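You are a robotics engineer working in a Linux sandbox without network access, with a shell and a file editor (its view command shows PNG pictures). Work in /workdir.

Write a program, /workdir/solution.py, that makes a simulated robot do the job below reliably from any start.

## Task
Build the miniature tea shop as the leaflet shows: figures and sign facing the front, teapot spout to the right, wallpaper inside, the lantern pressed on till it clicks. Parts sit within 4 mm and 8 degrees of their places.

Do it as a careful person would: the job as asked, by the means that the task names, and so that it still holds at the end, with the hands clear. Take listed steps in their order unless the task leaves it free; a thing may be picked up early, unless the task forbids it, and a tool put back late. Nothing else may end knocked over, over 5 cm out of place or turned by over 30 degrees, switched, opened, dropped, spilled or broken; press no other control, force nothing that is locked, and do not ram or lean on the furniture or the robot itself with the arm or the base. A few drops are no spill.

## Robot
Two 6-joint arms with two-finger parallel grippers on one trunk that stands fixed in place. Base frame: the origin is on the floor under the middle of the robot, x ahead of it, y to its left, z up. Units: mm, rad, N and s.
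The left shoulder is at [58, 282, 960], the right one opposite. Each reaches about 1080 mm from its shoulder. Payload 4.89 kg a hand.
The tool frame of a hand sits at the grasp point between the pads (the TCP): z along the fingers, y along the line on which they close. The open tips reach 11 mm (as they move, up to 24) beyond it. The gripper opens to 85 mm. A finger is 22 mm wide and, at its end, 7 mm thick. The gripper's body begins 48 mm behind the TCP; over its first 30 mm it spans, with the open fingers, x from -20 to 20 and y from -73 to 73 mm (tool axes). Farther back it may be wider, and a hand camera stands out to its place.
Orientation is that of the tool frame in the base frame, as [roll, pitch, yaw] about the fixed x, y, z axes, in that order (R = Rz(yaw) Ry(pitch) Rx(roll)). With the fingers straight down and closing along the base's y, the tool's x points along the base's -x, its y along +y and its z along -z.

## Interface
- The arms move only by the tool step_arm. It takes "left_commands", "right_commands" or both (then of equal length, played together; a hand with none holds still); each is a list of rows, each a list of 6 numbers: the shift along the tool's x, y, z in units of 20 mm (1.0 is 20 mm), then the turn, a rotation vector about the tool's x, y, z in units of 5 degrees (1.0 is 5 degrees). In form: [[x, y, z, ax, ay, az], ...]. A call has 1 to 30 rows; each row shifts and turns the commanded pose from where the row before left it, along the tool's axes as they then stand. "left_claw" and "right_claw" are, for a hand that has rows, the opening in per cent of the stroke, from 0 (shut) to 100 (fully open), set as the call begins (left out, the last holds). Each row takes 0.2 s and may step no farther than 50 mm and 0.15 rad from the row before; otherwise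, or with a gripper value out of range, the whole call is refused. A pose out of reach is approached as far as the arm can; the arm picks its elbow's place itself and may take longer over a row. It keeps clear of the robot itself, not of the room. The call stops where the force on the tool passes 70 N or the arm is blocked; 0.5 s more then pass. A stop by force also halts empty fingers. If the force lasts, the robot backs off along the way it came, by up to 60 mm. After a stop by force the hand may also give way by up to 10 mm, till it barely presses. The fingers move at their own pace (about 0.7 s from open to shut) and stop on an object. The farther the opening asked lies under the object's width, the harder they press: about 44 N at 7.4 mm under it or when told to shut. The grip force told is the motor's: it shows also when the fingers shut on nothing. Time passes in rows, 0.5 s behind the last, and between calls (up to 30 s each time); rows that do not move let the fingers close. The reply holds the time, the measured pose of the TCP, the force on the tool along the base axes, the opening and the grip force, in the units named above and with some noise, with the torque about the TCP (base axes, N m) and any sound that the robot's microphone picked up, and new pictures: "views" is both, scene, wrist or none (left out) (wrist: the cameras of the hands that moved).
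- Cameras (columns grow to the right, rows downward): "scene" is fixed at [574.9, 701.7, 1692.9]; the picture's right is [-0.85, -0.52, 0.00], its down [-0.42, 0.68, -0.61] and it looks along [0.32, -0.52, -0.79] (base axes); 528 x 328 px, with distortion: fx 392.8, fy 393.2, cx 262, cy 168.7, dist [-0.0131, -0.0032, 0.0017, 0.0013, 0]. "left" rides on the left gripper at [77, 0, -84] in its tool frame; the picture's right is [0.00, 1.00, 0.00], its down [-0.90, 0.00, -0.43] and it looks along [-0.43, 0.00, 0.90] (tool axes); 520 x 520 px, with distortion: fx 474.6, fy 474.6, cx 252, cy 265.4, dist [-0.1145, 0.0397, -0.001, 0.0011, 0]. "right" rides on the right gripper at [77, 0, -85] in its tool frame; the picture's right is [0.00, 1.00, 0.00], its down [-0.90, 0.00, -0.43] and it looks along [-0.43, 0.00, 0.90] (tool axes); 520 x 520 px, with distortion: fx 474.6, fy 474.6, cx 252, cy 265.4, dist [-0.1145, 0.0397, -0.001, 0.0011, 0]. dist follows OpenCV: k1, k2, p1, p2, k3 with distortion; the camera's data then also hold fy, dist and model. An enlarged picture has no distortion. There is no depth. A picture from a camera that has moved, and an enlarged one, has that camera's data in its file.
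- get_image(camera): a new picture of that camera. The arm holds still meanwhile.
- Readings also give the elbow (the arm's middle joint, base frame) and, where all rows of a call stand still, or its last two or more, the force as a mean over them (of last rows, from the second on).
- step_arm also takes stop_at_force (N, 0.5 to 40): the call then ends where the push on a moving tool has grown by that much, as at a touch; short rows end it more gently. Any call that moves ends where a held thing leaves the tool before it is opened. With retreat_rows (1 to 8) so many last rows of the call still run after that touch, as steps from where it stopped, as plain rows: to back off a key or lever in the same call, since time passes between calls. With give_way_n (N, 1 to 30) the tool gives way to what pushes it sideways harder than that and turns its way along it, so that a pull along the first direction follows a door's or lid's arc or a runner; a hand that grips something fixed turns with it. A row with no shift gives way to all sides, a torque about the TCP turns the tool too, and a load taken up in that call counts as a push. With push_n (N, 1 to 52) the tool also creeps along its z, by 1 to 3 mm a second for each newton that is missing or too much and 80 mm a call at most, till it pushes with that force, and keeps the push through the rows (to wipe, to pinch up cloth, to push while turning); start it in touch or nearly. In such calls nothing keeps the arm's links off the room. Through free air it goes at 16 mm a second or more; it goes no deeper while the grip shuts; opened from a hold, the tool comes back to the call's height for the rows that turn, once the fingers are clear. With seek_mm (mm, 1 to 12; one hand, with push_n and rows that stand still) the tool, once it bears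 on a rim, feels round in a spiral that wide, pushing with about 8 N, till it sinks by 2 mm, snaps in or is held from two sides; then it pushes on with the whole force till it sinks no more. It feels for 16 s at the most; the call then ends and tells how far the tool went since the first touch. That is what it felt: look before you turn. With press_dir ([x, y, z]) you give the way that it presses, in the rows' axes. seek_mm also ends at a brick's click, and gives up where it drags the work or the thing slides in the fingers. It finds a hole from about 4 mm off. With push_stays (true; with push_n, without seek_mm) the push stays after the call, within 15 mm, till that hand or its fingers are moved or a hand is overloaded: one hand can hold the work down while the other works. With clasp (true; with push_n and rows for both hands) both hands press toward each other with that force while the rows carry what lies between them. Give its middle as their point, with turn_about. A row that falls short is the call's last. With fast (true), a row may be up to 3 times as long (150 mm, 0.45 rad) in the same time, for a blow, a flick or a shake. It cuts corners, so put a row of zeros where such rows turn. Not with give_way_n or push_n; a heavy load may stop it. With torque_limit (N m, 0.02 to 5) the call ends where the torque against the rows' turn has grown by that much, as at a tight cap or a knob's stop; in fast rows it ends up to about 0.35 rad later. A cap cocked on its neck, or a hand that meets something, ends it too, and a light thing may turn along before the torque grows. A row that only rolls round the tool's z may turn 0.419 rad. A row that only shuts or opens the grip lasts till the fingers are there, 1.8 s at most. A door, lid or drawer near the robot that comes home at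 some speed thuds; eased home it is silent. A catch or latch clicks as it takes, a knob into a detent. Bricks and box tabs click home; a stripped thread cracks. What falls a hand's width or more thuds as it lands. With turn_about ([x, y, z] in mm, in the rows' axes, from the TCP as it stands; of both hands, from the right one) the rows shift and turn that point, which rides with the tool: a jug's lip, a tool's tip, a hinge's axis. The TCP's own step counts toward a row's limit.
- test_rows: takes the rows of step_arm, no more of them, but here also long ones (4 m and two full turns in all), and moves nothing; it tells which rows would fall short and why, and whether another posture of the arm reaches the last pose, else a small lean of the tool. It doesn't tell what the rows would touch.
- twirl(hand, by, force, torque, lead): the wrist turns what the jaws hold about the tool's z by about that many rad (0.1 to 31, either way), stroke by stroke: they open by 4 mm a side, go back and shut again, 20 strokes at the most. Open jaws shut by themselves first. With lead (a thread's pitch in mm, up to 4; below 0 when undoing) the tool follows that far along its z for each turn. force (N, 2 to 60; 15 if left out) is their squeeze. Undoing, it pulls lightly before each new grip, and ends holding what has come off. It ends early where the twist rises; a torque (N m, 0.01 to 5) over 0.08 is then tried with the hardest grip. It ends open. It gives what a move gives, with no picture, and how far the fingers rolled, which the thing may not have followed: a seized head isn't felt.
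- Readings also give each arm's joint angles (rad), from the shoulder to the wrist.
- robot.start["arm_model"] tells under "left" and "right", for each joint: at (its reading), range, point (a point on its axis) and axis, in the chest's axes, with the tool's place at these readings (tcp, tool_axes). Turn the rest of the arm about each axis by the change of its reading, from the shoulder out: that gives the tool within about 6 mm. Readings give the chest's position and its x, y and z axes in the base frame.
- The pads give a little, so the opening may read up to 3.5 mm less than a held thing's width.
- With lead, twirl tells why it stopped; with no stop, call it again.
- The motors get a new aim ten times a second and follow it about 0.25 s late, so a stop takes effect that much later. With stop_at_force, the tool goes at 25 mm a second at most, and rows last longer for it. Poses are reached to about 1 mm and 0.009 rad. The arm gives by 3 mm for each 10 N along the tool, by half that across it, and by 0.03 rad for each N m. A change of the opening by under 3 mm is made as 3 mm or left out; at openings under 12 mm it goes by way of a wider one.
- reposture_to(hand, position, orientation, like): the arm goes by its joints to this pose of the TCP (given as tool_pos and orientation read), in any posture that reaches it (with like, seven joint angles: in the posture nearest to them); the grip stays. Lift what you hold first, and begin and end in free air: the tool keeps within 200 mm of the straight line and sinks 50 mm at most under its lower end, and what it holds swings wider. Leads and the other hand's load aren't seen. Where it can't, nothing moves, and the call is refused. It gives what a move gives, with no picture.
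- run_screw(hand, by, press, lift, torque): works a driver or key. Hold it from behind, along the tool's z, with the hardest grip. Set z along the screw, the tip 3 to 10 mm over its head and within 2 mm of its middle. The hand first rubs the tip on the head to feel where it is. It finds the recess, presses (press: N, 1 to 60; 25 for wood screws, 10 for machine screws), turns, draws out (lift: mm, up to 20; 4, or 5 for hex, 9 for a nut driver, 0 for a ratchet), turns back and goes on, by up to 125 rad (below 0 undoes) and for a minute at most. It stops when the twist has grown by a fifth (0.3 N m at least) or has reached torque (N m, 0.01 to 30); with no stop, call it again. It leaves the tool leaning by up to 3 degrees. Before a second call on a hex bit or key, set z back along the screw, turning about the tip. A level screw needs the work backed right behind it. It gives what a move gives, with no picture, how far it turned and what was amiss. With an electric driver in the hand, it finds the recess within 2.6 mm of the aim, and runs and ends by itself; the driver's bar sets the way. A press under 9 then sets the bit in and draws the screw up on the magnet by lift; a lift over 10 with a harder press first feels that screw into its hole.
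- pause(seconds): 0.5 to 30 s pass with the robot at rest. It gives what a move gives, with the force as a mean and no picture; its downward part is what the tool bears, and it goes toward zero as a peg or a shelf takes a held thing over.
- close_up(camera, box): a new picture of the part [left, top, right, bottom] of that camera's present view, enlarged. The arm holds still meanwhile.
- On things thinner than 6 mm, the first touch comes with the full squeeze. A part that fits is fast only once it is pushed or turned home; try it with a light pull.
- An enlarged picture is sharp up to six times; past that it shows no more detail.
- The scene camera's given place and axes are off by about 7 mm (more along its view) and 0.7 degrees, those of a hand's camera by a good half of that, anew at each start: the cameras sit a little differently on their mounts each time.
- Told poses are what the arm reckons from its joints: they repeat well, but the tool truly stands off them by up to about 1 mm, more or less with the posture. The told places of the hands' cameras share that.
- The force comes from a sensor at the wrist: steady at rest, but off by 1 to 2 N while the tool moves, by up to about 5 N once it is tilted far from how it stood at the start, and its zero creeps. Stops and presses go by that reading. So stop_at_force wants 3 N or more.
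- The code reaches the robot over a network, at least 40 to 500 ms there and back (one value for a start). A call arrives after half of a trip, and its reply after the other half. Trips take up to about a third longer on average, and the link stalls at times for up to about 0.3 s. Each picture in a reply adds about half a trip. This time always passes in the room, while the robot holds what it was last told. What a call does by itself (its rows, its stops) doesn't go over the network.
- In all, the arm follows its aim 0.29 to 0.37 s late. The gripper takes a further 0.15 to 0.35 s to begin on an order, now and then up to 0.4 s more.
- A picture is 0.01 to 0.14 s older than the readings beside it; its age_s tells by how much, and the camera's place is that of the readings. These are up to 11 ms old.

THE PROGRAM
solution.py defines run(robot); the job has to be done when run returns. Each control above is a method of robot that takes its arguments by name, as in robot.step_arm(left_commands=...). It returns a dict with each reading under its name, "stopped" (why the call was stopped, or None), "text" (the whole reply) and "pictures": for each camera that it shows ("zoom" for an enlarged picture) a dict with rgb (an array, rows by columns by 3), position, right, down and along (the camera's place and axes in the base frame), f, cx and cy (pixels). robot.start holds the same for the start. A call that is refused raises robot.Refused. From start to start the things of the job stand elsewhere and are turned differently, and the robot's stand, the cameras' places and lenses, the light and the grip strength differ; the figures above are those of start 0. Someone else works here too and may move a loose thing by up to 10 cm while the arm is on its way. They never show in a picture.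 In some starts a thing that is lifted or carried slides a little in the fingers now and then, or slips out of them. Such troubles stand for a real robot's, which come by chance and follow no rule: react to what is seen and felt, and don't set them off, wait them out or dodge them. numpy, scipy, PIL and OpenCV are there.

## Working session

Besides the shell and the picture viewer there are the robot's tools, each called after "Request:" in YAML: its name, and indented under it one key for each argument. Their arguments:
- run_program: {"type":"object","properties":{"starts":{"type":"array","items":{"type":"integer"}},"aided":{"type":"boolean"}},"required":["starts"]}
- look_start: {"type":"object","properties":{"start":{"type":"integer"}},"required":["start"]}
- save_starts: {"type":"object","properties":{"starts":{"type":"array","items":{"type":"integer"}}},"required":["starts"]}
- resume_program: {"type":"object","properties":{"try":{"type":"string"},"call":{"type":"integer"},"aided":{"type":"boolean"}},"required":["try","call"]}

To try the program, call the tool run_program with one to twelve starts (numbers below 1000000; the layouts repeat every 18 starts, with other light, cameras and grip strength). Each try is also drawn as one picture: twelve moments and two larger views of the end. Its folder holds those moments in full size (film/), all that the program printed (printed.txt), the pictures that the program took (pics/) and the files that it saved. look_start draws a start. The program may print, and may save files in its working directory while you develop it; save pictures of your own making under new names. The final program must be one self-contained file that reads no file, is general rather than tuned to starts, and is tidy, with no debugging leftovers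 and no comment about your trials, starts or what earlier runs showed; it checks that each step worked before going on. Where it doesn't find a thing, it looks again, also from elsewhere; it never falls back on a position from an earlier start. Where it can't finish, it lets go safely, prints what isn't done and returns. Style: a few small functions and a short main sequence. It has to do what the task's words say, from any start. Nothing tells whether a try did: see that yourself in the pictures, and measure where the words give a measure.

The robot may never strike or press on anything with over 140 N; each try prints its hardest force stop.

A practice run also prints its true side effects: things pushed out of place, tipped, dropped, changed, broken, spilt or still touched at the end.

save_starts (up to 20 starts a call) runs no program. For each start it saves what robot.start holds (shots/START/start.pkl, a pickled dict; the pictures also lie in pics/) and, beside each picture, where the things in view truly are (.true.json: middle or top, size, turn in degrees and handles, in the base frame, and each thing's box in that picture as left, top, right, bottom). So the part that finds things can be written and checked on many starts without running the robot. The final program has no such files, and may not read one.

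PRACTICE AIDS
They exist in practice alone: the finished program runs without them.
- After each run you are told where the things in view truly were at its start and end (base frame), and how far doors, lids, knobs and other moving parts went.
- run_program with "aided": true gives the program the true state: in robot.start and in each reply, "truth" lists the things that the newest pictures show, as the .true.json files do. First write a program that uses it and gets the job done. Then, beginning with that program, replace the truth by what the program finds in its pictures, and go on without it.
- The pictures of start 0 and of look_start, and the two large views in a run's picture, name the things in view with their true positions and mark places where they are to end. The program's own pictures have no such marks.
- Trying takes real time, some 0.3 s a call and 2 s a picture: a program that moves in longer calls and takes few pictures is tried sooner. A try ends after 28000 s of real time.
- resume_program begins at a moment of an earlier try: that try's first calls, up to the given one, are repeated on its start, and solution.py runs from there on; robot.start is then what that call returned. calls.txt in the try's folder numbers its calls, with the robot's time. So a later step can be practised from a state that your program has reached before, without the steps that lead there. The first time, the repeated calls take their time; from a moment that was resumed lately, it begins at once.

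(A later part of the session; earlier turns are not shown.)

Request:
run_program:
  starts: [163,165,177,191,174,175,176,178,180,184,187,188]
  aided: true

```text
start 163: the program ran to its end; ended at 2231 s after 853 calls; force stops 0; side effects: none; picture: runs/031_start163/film.png
truly, at the start (base frame, mm): miniature shop floor middle [864.0, -40.0, 755.0], turned -87.0 degrees; miniature dresser middle [978.0, -270.0, 776.0], turned -6.0 degrees; miniature counter middle [789.0, -408.0, 760.0], turned 88.0 degrees; miniature tea urn middle [669.0, -155.0, 767.0], turned 8.0 degrees; miniature teapot middle [830.0, -254.0, 753.0], turned -104.0 degrees; miniature cake middle [730.0, -289.0, 749.0], turned -94.0 degrees; miniature table middle [985.0, -381.0, 758.0], turned 101.0 degrees; miniature stool middle [903.0, -330.0, 753.0], turned -38.0 degrees; miniature stool middle [883.0, -530.0, 753.0], turned -144.0 degrees; miniature plant pot middle [765.0, -228.0, 760.0], turned 98.0 degrees; miniature bush middle [717.0, 52.0, 762.0], turned 6.0 degrees; miniature lamp post middle [914.0, -221.0, 777.0], turned 27.0 degrees; small cat figure middle [664.0, -228.0, 769.0], turned -72.0 degrees; small frog figure middle [668.0, -296.0, 768.0], turned -100.0 degrees; small rabbit figure middle [673.0, -411.0, 775.0], turned -68.0 degrees; long miniature wall middle [1029.0, 269.0, 813.0], turned -86.0 degrees
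truly, at the end (base frame, mm): miniature shop floor middle [754.0, -40.0, 755.0], turned -87.0 degrees; miniature counter middle [760.0, -40.0, 782.0], turned -87.0 degrees; miniature tea urn middle [812.0, -118.0, 789.0], turned -79.0 degrees; miniature teapot middle [758.0, -2.0, 806.0], turned -87.0 degrees; miniature cake middle [761.0, -78.0, 802.0], turned 179.0 degrees; miniature table middle [691.0, 19.0, 780.0], turned -139.0 degrees; miniature stool middle [689.0, 64.0, 775.0], turned -126.0 degrees; miniature stool middle [694.0, -28.0, 775.0], turned 129.0 degrees; miniature plant pot middle [692.0, -96.0, 782.0], turned 11.0 degrees; miniature bush middle [692.0, -96.0, 815.0], turned -71.0 degrees; miniature lamp post middle [695.0, -155.0, 799.0], turned -60.0 degrees; small cat figure middle [806.0, -38.0, 791.0], turned -87.0 degrees; small frog figure middle [689.0, 64.0, 808.0], turned -89.0 degrees; small rabbit figure middle [694.0, -28.0, 815.0], turned -88.0 degrees; long miniature wall middle [836.0, -37.0, 811.0], turned -87.0 degrees; short miniature wall middle [790.0, 87.0, 816.0], turned 3.0 degrees
Mishap: the right hand was stopped on its way (stopped in row 12 (right hand): the held thing left the tool; the commanded pose is now the measured one).

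start 165: the program ran to its end; ended at 3054 s after 1080 calls; force stops 0; side effects: none; picture: runs/031_start165/film.png
truly, at the start (base frame, mm): miniature shop floor middle [897.0, 149.0, 755.0], turned -91.0 degrees; miniature dresser middle [1085.0, -312.0, 776.0], turned -65.0 degrees; miniature counter middle [808.0, -151.0, 760.0], turned -119.0 degrees; miniature tea urn middle [700.0, 90.0, 767.0], turned -45.0 degrees; miniature teapot middle [875.0, -49.0, 753.0], turned -79.0 degrees; miniature cake middle [968.0, -187.0, 749.0], turned 153.0 degrees; miniature table middle [965.0, -77.0, 758.0], turned 126.0 degrees; miniature stool middle [671.0, 155.0, 753.0], turned 160.0 degrees; miniature stool middle [760.0, 114.0, 753.0], turned -140.0 degrees; miniature plant pot middle [821.0, -37.0, 760.0], turned -5.0 degrees; miniature bush middle [678.0, 29.0, 762.0], turned -93.0 degrees; miniature lamp post middle [936.0, -327.0, 777.0], turned -9.0 degrees; small cat figure middle [671.0, -47.0, 769.0], turned -55.0 degrees; small frog figure middle [674.0, -148.0, 768.0], turned -88.0 degrees; small rabbit figure middle [759.0, -309.0, 775.0], turned -119.0 degrees; long miniature wall middle [986.0, 473.0, 813.0], turned -92.0 degrees
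truly, at the end (base frame, mm): miniature shop floor middle [828.0, 133.0, 755.0], turned -91.0 degrees; miniature counter middle [835.0, 134.0, 782.0], turned -91.0 degrees; miniature tea urn middle [882.0, 52.0, 789.0], turned 34.0 degrees; miniature teapot middle [836.0, 172.0, 806.0], turned -91.0 degrees; miniature cake middle [834.0, 96.0, 802.0], turned 143.0 degrees; miniature table middle [770.0, 197.0, 780.0], turned -175.0 degrees; miniature stool middle [770.0, 243.0, 775.0], turned 69.0 degrees; miniature stool middle [769.0, 151.0, 775.0], turned 129.0 degrees; miniature plant pot middle [763.0, 82.0, 782.0], turned -151.0 degrees; miniature bush middle [764.0, 83.0, 815.0], turned 176.0 degrees; miniature lamp post middle [763.0, 22.0, 799.0], turned -104.0 degrees; small cat figure middle [880.0, 133.0, 791.0], turned -91.0 degrees; small frog figure middle [771.0, 243.0, 808.0], turned -92.0 degrees; small rabbit figure middle [768.0, 151.0, 815.0], turned -92.0 degrees; long miniature wall middle [910.0, 132.0, 811.0], turned -91.0 degrees; short miniature wall middle [873.0, 259.0, 816.0], turned -1.0 degrees
Mishap: the left hand was stopped on its way (stopped in row 12 (left hand): the held thing left the tool; the commanded pose is now the measured one).
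Mishap: the cat slipped out of the fingers.
Mishap: the awning slipped out of the fingers.
Mishap: the left hand was stopped on its way (stopped in row 4 (left hand): the held thing left the tool; the commanded pose is now the measured one).
Mishap: the left hand was stopped on its way (stopped in row 5 (left hand): the held thing left the tool; the commanded pose is now the measured one).

start 177: the program ran to its end; ended at 2752 s after 982 calls; force stops 0; side effects: none; picture: runs/031_start177/film.png
truly, at the start (base frame, mm): miniature shop floor middle [876.0, 155.0, 755.0], turned -89.0 degrees; miniature dresser middle [1000.0, -32.0, 776.0], turned -148.0 degrees; miniature counter middle [983.0, -134.0, 760.0], turned 1.0 degrees; miniature tea urn middle [1067.0, 250.0, 767.0], turned 123.0 degrees; miniature teapot middle [837.0, -153.0, 753.0], turned -102.0 degrees; miniature cake middle [983.0, -226.0, 749.0], turned -135.0 degrees; miniature table middle [805.0, -282.0, 758.0], turned -125.0 degrees; miniature stool middle [1038.0, -242.0, 753.0], turned -55.0 degrees; miniature stool middle [672.0, 100.0, 753.0], turned 92.0 degrees; miniature plant pot middle [848.0, -68.0, 760.0], turned -83.0 degrees; miniature bush middle [775.0, -91.0, 762.0], turned 67.0 degrees; miniature lamp post middle [874.0, -283.0, 777.0], turned 4.0 degrees; small cat figure middle [697.0, 17.0, 769.0], turned -91.0 degrees; small frog figure middle [664.0, -45.0, 768.0], turned -65.0 degrees; small rabbit figure middle [674.0, -233.0, 775.0], turned -86.0 degrees; long miniature wall middle [933.0, 522.0, 813.0], turned -78.0 degrees
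truly, at the end (base frame, mm): miniature shop floor middle [869.0, 106.0, 755.0], turned -78.0 degrees; miniature counter middle [875.0, 107.0, 782.0], turned 102.0 degrees; miniature tea urn middle [939.0, 39.0, 789.0], turned 34.0 degrees; miniature teapot middle [867.0, 145.0, 806.0], turned -75.0 degrees; miniature cake middle [883.0, 71.0, 802.0], turned -69.0 degrees; miniature table middle [798.0, 154.0, 780.0], turned 81.0 degrees; miniature stool middle [788.0, 199.0, 775.0], turned -103.0 degrees; miniature stool middle [807.0, 109.0, 775.0], turned 14.0 degrees; miniature plant pot middle [817.0, 42.0, 782.0], turned 58.0 degrees; miniature bush middle [817.0, 42.0, 815.0], turned -11.0 degrees; miniature lamp post middle [830.0, -17.0, 799.0], turned -94.0 degrees; small cat figure middle [920.0, 117.0, 791.0], turned -78.0 degrees; small frog figure middle [788.0, 200.0, 808.0], turned -80.0 degrees; small rabbit figure middle [807.0, 110.0, 815.0], turned -80.0 degrees; long miniature wall middle [949.0, 122.0, 811.0], turned -78.0 degrees; short miniature wall middle [884.0, 238.0, 816.0], turned 12.0 degrees
Mishap: the counter slipped out of the fingers.
Mishap: the right hand was stopped on its way (stopped in row 21 (right hand): the held thing left the tool; the commanded pose is now the measured one).
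Mishap: the floor did not come along.

start 191: the program ran to its end; ended at 2496 s after 911 calls; force stops 0; side effects: none; picture: runs/031_start191/film.png
truly, at the start (base frame, mm): miniature shop floor middle [915.0, 126.0, 755.0], turned -91.0 degrees; miniature dresser middle [886.0, -257.0, 776.0], turned 19.0 degrees; miniature counter middle [996.0, -96.0, 760.0], turned 162.0 degrees; miniature tea urn middle [811.0, -228.0, 767.0], turned -90.0 degrees; miniature teapot middle [887.0, -76.0, 753.0], turned 112.0 degrees; miniature cake middle [975.0, -174.0, 749.0], turned -150.0 degrees; miniature table middle [908.0, -170.0, 758.0], turned 6.0 degrees; miniature stool middle [738.0, -257.0, 753.0], turned -95.0 degrees; miniature stool middle [749.0, 60.0, 753.0], turned -87.0 degrees; miniature plant pot middle [663.0, -20.0, 760.0], turned -71.0 degrees; miniature bush middle [1054.0, -208.0, 762.0], turned -67.0 degrees; miniature lamp post middle [815.0, -127.0, 777.0], turned 133.0 degrees; small cat figure middle [670.0, 84.0, 769.0], turned 127.0 degrees; small frog figure middle [655.0, -150.0, 768.0], turned -89.0 degrees; small rabbit figure middle [737.0, -109.0, 775.0], turned -107.0 degrees; long miniature wall middle [902.0, 485.0, 813.0], turned -107.0 degrees
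truly, at the end (base frame, mm): miniature shop floor middle [829.0, 129.0, 755.0], turned -76.0 degrees; miniature counter middle [835.0, 131.0, 782.0], turned 104.0 degrees; miniature teapot middle [826.0, 168.0, 806.0], turned -77.0 degrees; miniature cake middle [844.0, 95.0, 802.0], turned -48.0 degrees; miniature table middle [756.0, 175.0, 780.0], turned 135.0 degrees; miniature stool middle [767.0, 131.0, 775.0], turned 90.0 degrees; miniature stool middle [745.0, 220.0, 775.0], turned -163.0 degrees; miniature plant pot middle [779.0, 64.0, 782.0], turned -146.0 degrees; miniature bush middle [780.0, 64.0, 815.0], turned 19.0 degrees; miniature lamp post middle [794.0, 5.0, 799.0], turned 59.0 degrees; small frog figure middle [746.0, 220.0, 808.0], turned -78.0 degrees; small rabbit figure middle [768.0, 131.0, 815.0], turned -77.0 degrees; long miniature wall middle [909.0, 148.0, 811.0], turned -76.0 degrees; short miniature wall middle [839.0, 262.0, 816.0], turned 14.0 degrees; short miniature wall middle [900.0, 17.0, 816.0], turned -166.0 degrees; striped awning middle [871.0, 139.0, 879.0], turned -76.0 degrees
Mishap: there is no grip that brings the long wall to its seat.
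Mishap: the floor did not come along.
Mishap: the floor did not come along.

start 174: the program did not end by itself; ended at 760 s after 259 calls; force stops 0; side effects: none; picture: runs/031_start174/film.png
truly, at the start (base frame, mm): miniature shop floor middle [903.0, 55.0, 755.0], turned -175.0 degrees; miniature dresser middle [738.0, -434.0, 776.0], turned 26.0 degrees; miniature counter middle [973.0, -154.0, 760.0], turned -99.0 degrees; miniature tea urn middle [647.0, 38.0, 767.0], turned -13.0 degrees; miniature teapot middle [959.0, -251.0, 753.0], turned 140.0 degrees; miniature cake middle [893.0, -293.0, 749.0], turned -73.0 degrees; miniature table middle [807.0, -187.0, 758.0], turned 28.0 degrees; miniature stool middle [701.0, 39.0, 753.0], turned 74.0 degrees; miniature stool middle [810.0, -420.0, 753.0], turned 68.0 degrees; miniature bush middle [911.0, -106.0, 762.0], turned -111.0 degrees; miniature lamp post middle [797.0, -355.0, 777.0], turned -83.0 degrees; small cat figure middle [669.0, -144.0, 769.0], turned -89.0 degrees; small frog figure middle [681.0, -200.0, 768.0], turned -90.0 degrees; small rabbit figure middle [650.0, -291.0, 775.0], turned -79.0 degrees; long miniature wall middle [948.0, 400.0, 813.0], turned -99.0 degrees; short miniature wall middle [901.0, 479.0, 818.0], turned -99.0 degrees
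truly, at the end (base frame, mm): miniature shop floor middle [797.0, 71.0, 755.0], turned -162.0 degrees; miniature dresser middle [887.0, 43.0, 798.0], turned -162.0 degrees; miniature counter middle [912.0, -140.0, 755.0], turned -158.0 degrees; miniature tea urn middle [738.0, -6.0, 789.0], turned -175.0 degrees; miniature teapot middle [959.0, -251.0, 753.0], turned 140.0 degrees; miniature cake middle [893.0, -293.0, 749.0], turned -73.0 degrees; miniature table middle [807.0, -187.0, 758.0], turned 28.0 degrees; miniature stool middle [811.0, 234.0, 753.0], turned 73.0 degrees; miniature stool middle [810.0, -420.0, 753.0], turned 68.0 degrees; miniature plant pot middle [818.0, -88.0, 760.0], turned -93.0 degrees; miniature bush middle [881.0, -55.0, 762.0], turned -75.0 degrees; miniature lamp post middle [797.0, -355.0, 777.0], turned -83.0 degrees; small cat figure middle [813.0, 21.0, 791.0], turned -162.0 degrees; small frog figure middle [681.0, -200.0, 768.0], turned -90.0 degrees; small rabbit figure middle [650.0, -291.0, 775.0], turned -79.0 degrees; long miniature wall middle [948.0, 400.0, 813.0], turned -99.0 degrees
Mishap: the right hand was stopped on its way (injected drop).

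start 175: the program ran to its end; ended at 5812 s after 1539 calls; force stops 0; side effects: shop stool on the floor; shop bush on the floor; shop lamp on the floor; shop lantern on the floor; shop rabbit on the floor; picture: runs/031_start175/film.png
truly, at the start (base frame, mm): miniature shop floor middle [857.0, 111.0, 755.0], turned -85.0 degrees; miniature dresser middle [980.0, -302.0, 776.0], turned 123.0 degrees; miniature counter middle [937.0, -82.0, 760.0], turned -176.0 degrees; miniature tea urn middle [805.0, -209.0, 767.0], turned -108.0 degrees; miniature teapot middle [864.0, -141.0, 753.0], turned -94.0 degrees; miniature cake middle [842.0, -433.0, 749.0], turned 69.0 degrees; miniature table middle [1005.0, -162.0, 758.0], turned -85.0 degrees; miniature stool middle [670.0, 49.0, 753.0], turned 25.0 degrees; miniature stool middle [870.0, -350.0, 753.0], turned 172.0 degrees; miniature plant pot middle [730.0, -103.0, 760.0], turned -115.0 degrees; miniature bush middle [715.0, -327.0, 762.0], turned -65.0 degrees; miniature lamp post middle [933.0, -219.0, 777.0], turned 1.0 degrees; small cat figure middle [720.0, -172.0, 769.0], turned -73.0 degrees; small frog figure middle [670.0, -113.0, 768.0], turned -171.0 degrees; small rabbit figure middle [685.0, -254.0, 775.0], turned -170.0 degrees; long miniature wall middle [909.0, 456.0, 813.0], turned -74.0 degrees
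truly, at the end (base frame, mm): miniature shop floor middle [809.0, 116.0, 755.0], turned -82.0 degrees; miniature dresser middle [853.0, 202.0, 799.0], turned -82.0 degrees; miniature counter middle [815.0, 117.0, 782.0], turned 97.0 degrees; miniature tea urn middle [870.0, 88.0, 777.0], turned -172.0 degrees; miniature teapot middle [845.0, 114.0, 774.0], turned -71.0 degrees; miniature cake middle [820.0, 79.0, 802.0], turned 143.0 degrees; miniature table middle [773.0, 189.0, 780.0], turned -53.0 degrees; miniature stool middle [753.0, 214.0, 775.0], turned 79.0 degrees; miniature plant pot middle [763.0, 104.0, 777.0], turned 133.0 degrees; small cat figure middle [865.0, 147.0, 792.0], turned -23.0 degrees; small frog figure middle [727.0, 373.0, 757.0], turned -165.0 degrees; small rabbit figure middle [82.0, 370.0, 18.0], turned 66.0 degrees; long miniature wall middle [890.0, 127.0, 811.0], turned -82.0 degrees; short miniature wall middle [768.0, 237.0, 796.0], turned 54.0 degrees; short miniature wall middle [893.0, 514.0, 818.0], turned -74.0 degrees; striped awning middle [680.0, 426.0, 745.0], turned 84.0 degrees
Mishap: the right hand was stopped on its way (injected drop).
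Mishap: the fingers did not close on the cake.
Mishap: the left hand was stopped on its way (injected drop).
Mishap: the left hand was stopped on its way (injected drop).
Mishap: the shop does not show well enough to check it.
Mishap: out of place: lantern, teapot, bush, frog, rabbit, urn, cat, stool, table, stool, plant pot, lamp post, short wall.
Mishap: not found: teapot, table, rabbit, lamp post, bush, lantern.
Mishap: not found: teapot, table, rabbit, lamp post, bush, lantern.
Stopped: not found: teapot, table, rabbit, lamp post, bush, lantern. Not fitted: urn, cat, teapot, stool, table, stool, frog, rabbit, plant pot, lamp post, bush, lantern, awning, short wall, short wall, sign.

start 176: the program ran to its end; ended at 467 s after 129 calls; force stops 0; side effects: none; picture: runs/031_start176/film.png
truly, at the start (base frame, mm): miniature shop floor middle [818.0, 94.0, 755.0], turned 96.0 degrees; miniature dresser middle [933.0, -306.0, 776.0], turned 46.0 degrees; miniature counter middle [992.0, -185.0, 760.0], turned -167.0 degrees; miniature tea urn middle [965.0, -90.0, 767.0], turned 106.0 degrees; miniature teapot middle [835.0, -213.0, 753.0], turned -113.0 degrees; miniature cake middle [833.0, -377.0, 749.0], turned 146.0 degrees; miniature table middle [1010.0, -310.0, 758.0], turned -117.0 degrees; miniature stool middle [649.0, 76.0, 753.0], turned -119.0 degrees; miniature stool middle [941.0, -367.0, 753.0], turned -3.0 degrees; miniature plant pot middle [805.0, -114.0, 760.0], turned -99.0 degrees; miniature bush middle [730.0, -311.0, 762.0], turned -152.0 degrees; miniature lamp post middle [762.0, -384.0, 777.0], turned -10.0 degrees; small cat figure middle [669.0, -85.0, 769.0], turned -73.0 degrees; small frog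 figure middle [687.0, -192.0, 768.0], turned -71.0 degrees; small rabbit figure middle [761.0, -184.0, 775.0], turned -117.0 degrees; long miniature wall middle [994.0, 439.0, 813.0], turned -83.0 degrees
truly, at the end (base frame, mm): miniature shop floor middle [818.0, 94.0, 755.0], turned 96.0 degrees; miniature dresser middle [933.0, -306.0, 776.0], turned 46.0 degrees; miniature counter middle [992.0, -185.0, 760.0], turned -167.0 degrees; miniature tea urn middle [965.0, -90.0, 767.0], turned 106.0 degrees; miniature teapot middle [835.0, -213.0, 753.0], turned -113.0 degrees; miniature cake middle [833.0, -377.0, 749.0], turned 146.0 degrees; miniature table middle [1010.0, -310.0, 758.0], turned -117.0 degrees; miniature stool middle [649.0, 76.0, 753.0], turned -119.0 degrees; miniature stool middle [941.0, -367.0, 753.0], turned -3.0 degrees; miniature plant pot middle [805.0, -114.0, 760.0], turned -99.0 degrees; miniature bush middle [730.0, -311.0, 762.0], turned -152.0 degrees; miniature lamp post middle [762.0, -384.0, 777.0], turned -10.0 degrees; small cat figure middle [669.0, -85.0, 769.0], turned -73.0 degrees; small frog figure middle [687.0, -192.0, 768.0], turned -71.0 degrees; small rabbit figure middle [761.0, -184.0, 775.0], turned -117.0 degrees; long miniature wall middle [994.0, 439.0, 813.0], turned -83.0 degrees
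Mishap: the floor does not show well enough to check the camera.
Mishap: the floor does not show well enough to check the camera.
Mishap: the floor does not show well enough to check the camera.
Mishap: the floor does not show well enough to check the camera.
Mishap: the floor does not show well enough to check the camera.
Stopped: the floor does not show well enough to check the camera. Not fitted: urn, cat, dresser, counter, cake, teapot, stool, table, stool, frog, rabbit, plant pot, lamp post, bush, lantern, awning, long wall, short wall, short wall, sign.

start 178: the program did not end by itself; ended at 698 s after 217 calls; force stops 0; side effects: none; picture: runs/031_start178/film.png
truly, at the start (base frame, mm): miniature shop floor middle [858.0, 55.0, 755.0], turned -29.0 degrees; miniature dresser middle [765.0, -415.0, 776.0], turned -15.0 degrees; miniature counter middle [983.0, -269.0, 760.0], turned -89.0 degrees; miniature tea urn middle [633.0, -47.0, 767.0], turned -43.0 degrees; miniature teapot middle [912.0, -226.0, 753.0], turned 64.0 degrees; miniature cake middle [981.0, -387.0, 749.0], turned 69.0 degrees; miniature table middle [995.0, -143.0, 758.0], turned 18.0 degrees; miniature stool middle [896.0, -403.0, 753.0], turned -135.0 degrees; miniature stool middle [786.0, -328.0, 753.0], turned -78.0 degrees; miniature plant pot middle [841.0, -154.0, 760.0], turned -116.0 degrees; miniature bush middle [867.0, -486.0, 762.0], turned 17.0 degrees; miniature lamp post middle [845.0, -315.0, 777.0], turned 59.0 degrees; small cat figure middle [744.0, -223.0, 769.0], turned -62.0 degrees; small frog figure middle [681.0, -141.0, 768.0], turned 111.0 degrees; small rabbit figure middle [688.0, -292.0, 775.0], turned -79.0 degrees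; long miniature wall middle [959.0, 371.0, 813.0], turned -87.0 degrees
truly, at the end (base frame, mm): miniature shop floor middle [771.0, 101.0, 755.0], turned -1.0 degrees; miniature dresser middle [694.0, 157.0, 798.0], turned -1.0 degrees; miniature counter middle [848.0, -223.0, 758.0], turned -178.0 degrees; miniature tea urn middle [852.0, 154.0, 789.0], turned -45.0 degrees; miniature teapot middle [1061.0, -208.0, 753.0], turned 48.0 degrees; miniature cake middle [981.0, -387.0, 749.0], turned 69.0 degrees; miniature table middle [995.0, -143.0, 758.0], turned 18.0 degrees; miniature stool middle [896.0, -403.0, 753.0], turned -135.0 degrees; miniature stool middle [786.0, -328.0, 753.0], turned -78.0 degrees; miniature plant pot middle [841.0, -154.0, 760.0], turned -116.0 degrees; miniature bush middle [867.0, -486.0, 762.0], turned 17.0 degrees; miniature lamp post middle [845.0, -315.0, 777.0], turned 59.0 degrees; small cat figure middle [772.0, 153.0, 791.0], turned 0.0 degrees; small frog figure middle [681.0, -141.0, 768.0], turned 111.0 degrees; small rabbit figure middle [688.0, -292.0, 775.0], turned -79.0 degrees; long miniature wall middle [959.0, 371.0, 813.0], turned -87.0 degrees
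Mishap: the right hand was stopped on its way (injected drop).

start 180: the program ran to its end; ended at 3133 s after 1101 calls; force stops 0; side effects: none; picture: runs/031_start180/film.png
truly, at the start (base frame, mm): miniature shop floor middle [908.0, 104.0, 755.0], turned -88.0 degrees; miniature dresser middle [1075.0, -378.0, 776.0], turned -174.0 degrees; miniature counter middle [1048.0, -241.0, 760.0], turned 111.0 degrees; miniature tea urn middle [807.0, -168.0, 767.0], turned 126.0 degrees; miniature teapot middle [817.0, -86.0, 753.0], turned -88.0 degrees; miniature cake middle [880.0, -304.0, 749.0], turned 0.0 degrees; miniature table middle [961.0, -322.0, 758.0], turned 159.0 degrees; miniature stool middle [697.0, 80.0, 753.0], turned 8.0 degrees; miniature stool middle [749.0, -43.0, 753.0], turned 151.0 degrees; miniature plant pot middle [760.0, -108.0, 760.0], turned -93.0 degrees; miniature bush middle [970.0, -137.0, 762.0], turned -139.0 degrees; miniature lamp post middle [780.0, -332.0, 777.0], turned -126.0 degrees; small cat figure middle [692.0, -22.0, 769.0], turned -93.0 degrees; small frog figure middle [722.0, -167.0, 768.0], turned 19.0 degrees; small rabbit figure middle [676.0, -278.0, 775.0], turned -70.0 degrees; long miniature wall middle [1005.0, 434.0, 813.0], turned -103.0 degrees
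truly, at the end (base frame, mm): miniature shop floor middle [758.0, 147.0, 755.0], turned -101.0 degrees; miniature dresser middle [827.0, 213.0, 798.0], turned -101.0 degrees; miniature counter middle [764.0, 147.0, 782.0], turned -102.0 degrees; miniature tea urn middle [796.0, 58.0, 789.0], turned 32.0 degrees; miniature teapot middle [772.0, 184.0, 806.0], turned -102.0 degrees; miniature cake middle [756.0, 110.0, 802.0], turned -103.0 degrees; miniature table middle [711.0, 220.0, 780.0], turned -61.0 degrees; miniature stool middle [702.0, 175.0, 775.0], turned -97.0 degrees; miniature stool middle [721.0, 265.0, 775.0], turned 45.0 degrees; miniature plant pot middle [684.0, 109.0, 782.0], turned 158.0 degrees; miniature bush middle [684.0, 109.0, 815.0], turned -40.0 degrees; miniature lamp post middle [673.0, 50.0, 799.0], turned 133.0 degrees; small cat figure middle [808.0, 137.0, 791.0], turned -101.0 degrees; small frog figure middle [721.0, 265.0, 808.0], turned -102.0 degrees; small rabbit figure middle [703.0, 175.0, 815.0], turned -102.0 degrees; long miniature wall middle [838.0, 131.0, 811.0], turned -102.0 degrees
Mishap: the right hand was stopped on its way (injected drop).
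Mishap: the left hand was stopped on its way (injected drop).
Mishap: the left hand was stopped on its way (injected drop).

start 184: the program ran to its end; ended at 3246 s after 1160 calls; force stops 0; side effects: none; picture: runs/031_start184/film.png
truly, at the start (base frame, mm): miniature shop floor middle [890.0, 60.0, 755.0], turned -87.0 degrees; miniature dresser middle [796.0, -271.0, 776.0], turned -94.0 degrees; miniature counter middle [1044.0, -175.0, 760.0], turned -98.0 degrees; miniature tea urn middle [725.0, 49.0, 767.0], turned 76.0 degrees; miniature teapot middle [869.0, -145.0, 753.0], turned -8.0 degrees; miniature cake middle [1034.0, 42.0, 749.0], turned -46.0 degrees; miniature table middle [739.0, -20.0, 758.0], turned 124.0 degrees; miniature stool middle [937.0, -154.0, 753.0], turned 16.0 degrees; miniature stool middle [784.0, -386.0, 753.0], turned -39.0 degrees; miniature plant pot middle [750.0, -94.0, 760.0], turned -86.0 degrees; miniature bush middle [659.0, -184.0, 762.0], turned -44.0 degrees; miniature lamp post middle [987.0, -342.0, 777.0], turned -163.0 degrees; small cat figure middle [651.0, -88.0, 769.0], turned 3.0 degrees; small frog figure middle [805.0, -172.0, 768.0], turned 4.0 degrees; small rabbit figure middle [694.0, -287.0, 775.0], turned -113.0 degrees; long miniature wall middle [979.0, 402.0, 813.0], turned -101.0 degrees
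truly, at the end (base frame, mm): miniature shop floor middle [717.0, 95.0, 755.0], turned -87.0 degrees; miniature dresser middle [767.0, 176.0, 798.0], turned -87.0 degrees; miniature counter middle [723.0, 95.0, 782.0], turned 93.0 degrees; miniature tea urn middle [776.0, 18.0, 789.0], turned -11.0 degrees; miniature teapot middle [721.0, 133.0, 806.0], turned -87.0 degrees; miniature cake middle [725.0, 57.0, 802.0], turned 80.0 degrees; miniature table middle [654.0, 154.0, 780.0], turned -31.0 degrees; miniature stool middle [656.0, 107.0, 775.0], turned 149.0 degrees; miniature stool middle [651.0, 200.0, 775.0], turned -126.0 degrees; miniature plant pot middle [656.0, 40.0, 782.0], turned -173.0 degrees; miniature bush middle [656.0, 39.0, 815.0], turned -131.0 degrees; miniature lamp post middle [659.0, -20.0, 799.0], turned -79.0 degrees; small cat figure middle [769.0, 98.0, 791.0], turned -86.0 degrees; small frog figure middle [651.0, 200.0, 808.0], turned -89.0 degrees; small rabbit figure middle [656.0, 108.0, 815.0], turned -88.0 degrees; long miniature wall middle [798.0, 100.0, 811.0], turned -87.0 degrees
Mishap: the fingers did not close on the floor.
Mishap: the right hand was stopped on its way (injected drop).
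Mishap: the left hand was stopped on its way (injected drop).
Mishap: out of place: long wall.
Mishap: out of place: long wall.

start 187: the program ran to its end; ended at 3769 s after 1288 calls; force stops 0; side effects: none; picture: runs/031_start187/film.png
truly, at the start (base frame, mm): miniature shop floor middle [907.0, 91.0, 755.0], turned -88.0 degrees; miniature dresser middle [820.0, -223.0, 776.0], turned -95.0 degrees; miniature counter middle [992.0, -269.0, 760.0], turned 63.0 degrees; miniature tea urn middle [705.0, 128.0, 767.0], turned -78.0 degrees; miniature teapot middle [882.0, -231.0, 753.0], turned -90.0 degrees; miniature cake middle [957.0, -136.0, 749.0], turned 139.0 degrees; miniature table middle [872.0, -99.0, 758.0], turned 30.0 degrees; miniature stool middle [661.0, -388.0, 753.0], turned 83.0 degrees; miniature stool middle [785.0, -308.0, 753.0], turned -58.0 degrees; miniature bush middle [758.0, 21.0, 762.0], turned 13.0 degrees; miniature lamp post middle [810.0, -410.0, 777.0], turned -147.0 degrees; small cat figure middle [668.0, -150.0, 769.0], turned -70.0 degrees; small frog figure middle [797.0, -131.0, 768.0], turned -75.0 degrees; small rabbit figure middle [663.0, -312.0, 775.0], turned -11.0 degrees; long miniature wall middle [935.0, 400.0, 813.0], turned -90.0 degrees; short miniature wall middle [875.0, 470.0, 818.0], turned -90.0 degrees
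truly, at the end (base frame, mm): miniature shop floor middle [769.0, 78.0, 755.0], turned -89.0 degrees; miniature counter middle [775.0, 79.0, 782.0], turned 91.0 degrees; miniature teapot middle [774.0, 116.0, 806.0], turned -79.0 degrees; miniature cake middle [775.0, 40.0, 802.0], turned -156.0 degrees; miniature table middle [707.0, 139.0, 780.0], turned -93.0 degrees; miniature stool middle [707.0, 185.0, 775.0], turned -7.0 degrees; miniature stool middle [708.0, 93.0, 775.0], turned -146.0 degrees; miniature plant pot middle [706.0, 26.0, 782.0], turned 140.0 degrees; miniature bush middle [706.0, 26.0, 815.0], turned -110.0 degrees; miniature lamp post middle [707.0, -34.0, 799.0], turned 124.0 degrees; small cat figure middle [821.0, 79.0, 791.0], turned -88.0 degrees; small frog figure middle [707.0, 186.0, 808.0], turned -93.0 degrees; small rabbit figure middle [709.0, 93.0, 815.0], turned -90.0 degrees; long miniature wall middle [851.0, 79.0, 811.0], turned -89.0 degrees; short miniature wall middle [808.0, 205.0, 816.0], turned 1.0 degrees; short miniature wall middle [813.0, -47.0, 816.0], turned -179.0 degrees
Mishap: the urn is not where it was.
Mishap: the right hand was stopped on its way (injected drop).
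Mishap: the left hand was stopped on its way (injected drop).
Mishap: the left hand was stopped on its way (injected drop).
Mishap: the left hand was stopped on its way (injected drop).

start 188: the program ran to its end; ended at 2700 s after 988 calls; force stops 0; side effects: none; picture: runs/031_start188/film.png
truly, at the start (base frame, mm): miniature shop floor middle [883.0, 47.0, 755.0], turned -88.0 degrees; miniature dresser middle [891.0, -352.0, 776.0], turned -160.0 degrees; miniature counter middle [849.0, -467.0, 760.0], turned -56.0 degrees; miniature tea urn middle [857.0, -161.0, 767.0], turned -23.0 degrees; miniature teapot middle [888.0, -232.0, 753.0], turned -80.0 degrees; miniature cake middle [1023.0, -88.0, 749.0], turned 79.0 degrees; miniature table middle [984.0, -161.0, 758.0], turned 86.0 degrees; miniature stool middle [718.0, -222.0, 753.0], turned -167.0 degrees; miniature stool middle [774.0, -268.0, 753.0], turned -16.0 degrees; miniature plant pot middle [794.0, -183.0, 760.0], turned -9.0 degrees; miniature bush middle [1011.0, -248.0, 762.0], turned 141.0 degrees; miniature lamp post middle [734.0, -27.0, 777.0], turned -98.0 degrees; small cat figure middle [668.0, -104.0, 769.0], turned -76.0 degrees; small frog figure middle [658.0, -189.0, 768.0], turned -116.0 degrees; small rabbit figure middle [756.0, -388.0, 775.0], turned -67.0 degrees; long miniature wall middle [995.0, 374.0, 813.0], turned -95.0 degrees
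truly, at the end (base frame, mm): miniature shop floor middle [743.0, 74.0, 755.0], turned -88.0 degrees; miniature counter middle [749.0, 75.0, 782.0], turned 93.0 degrees; miniature teapot middle [748.0, 112.0, 806.0], turned -88.0 degrees; miniature cake middle [751.0, 37.0, 802.0], turned 141.0 degrees; miniature table middle [681.0, 134.0, 780.0], turned -171.0 degrees; miniature stool middle [679.0, 180.0, 775.0], turned 10.0 degrees; miniature stool middle [683.0, 89.0, 775.0], turned -103.0 degrees; miniature plant pot middle [681.0, 20.0, 782.0], turned -101.0 degrees; miniature bush middle [682.0, 20.0, 815.0], turned -146.0 degrees; miniature lamp post middle [683.0, -40.0, 799.0], turned -174.0 degrees; small cat figure middle [795.0, 76.0, 791.0], turned -87.0 degrees; small frog figure middle [679.0, 180.0, 808.0], turned -90.0 degrees; small rabbit figure middle [683.0, 89.0, 815.0], turned -88.0 degrees; long miniature wall middle [825.0, 77.0, 811.0], turned -88.0 degrees; short miniature wall middle [781.0, 202.0, 816.0], turned 2.0 degrees; short miniature wall middle [789.0, -50.0, 816.0], turned -178.0 degrees
Mishap: the right hand was stopped on its way (injected drop).
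Mishap: the left hand was stopped on its way (injected drop).
```

```bash
cd /workdir; ls; ls dev src; wc -l src/*.py
```

```text
__pycache__
dev
pics
runs
shots
solution.py
src
src_c10
src_c2
src_c3
src_c5
src_c7
src_c9
start0
tmp
dev:
build.sh
debug.py
dry.py
e1.py
e2.py
e3.py
e4.py
e5.py
e6.py
e7.py
e8.py
ed.py
ev.py
fin.py
geo.py
lay.py
leaf.py
lg.sh
lib0.py
lib1.py
mont.py
nat.py
pick.py
q.py
q2.py
show.py
side.py
sum.py
t.py
t1.py
t10.py
t11.py
t12.py
t13.py
t14.py
t15.py
t16.py
t17.py
t18.py
t19.py
t2.py
t20.py
t21.py
t22.py
t23.py
t24.py
t25.py
t26.py
t27.py
t28.py
t29.py
t3.py
t30.py
t31.py
t32.py
t33.py
t34.py
t35.py
t36.py
t37.py
t38.py
t39.py
t4.py
t40.py
t41.py
t42.py
t43.py
t44.py
t5.py
t6.py
t7.py
t8.py
t9.py
trace.py

src:
00_head.py
10_models.py
20_vision.py
25_search.py
27_hunt.py
30_arm.py
40_plan.py
45_rescue.py
50_shop.py
    88 src/00_head.py
   265 src/10_models.py
   212 src/20_vision.py
   151 src/25_search.py
    93 src/27_hunt.py
   140 src/30_arm.py
   232 src/40_plan.py
   123 src/45_rescue.py
   780 src/50_shop.py
  2084 total
```

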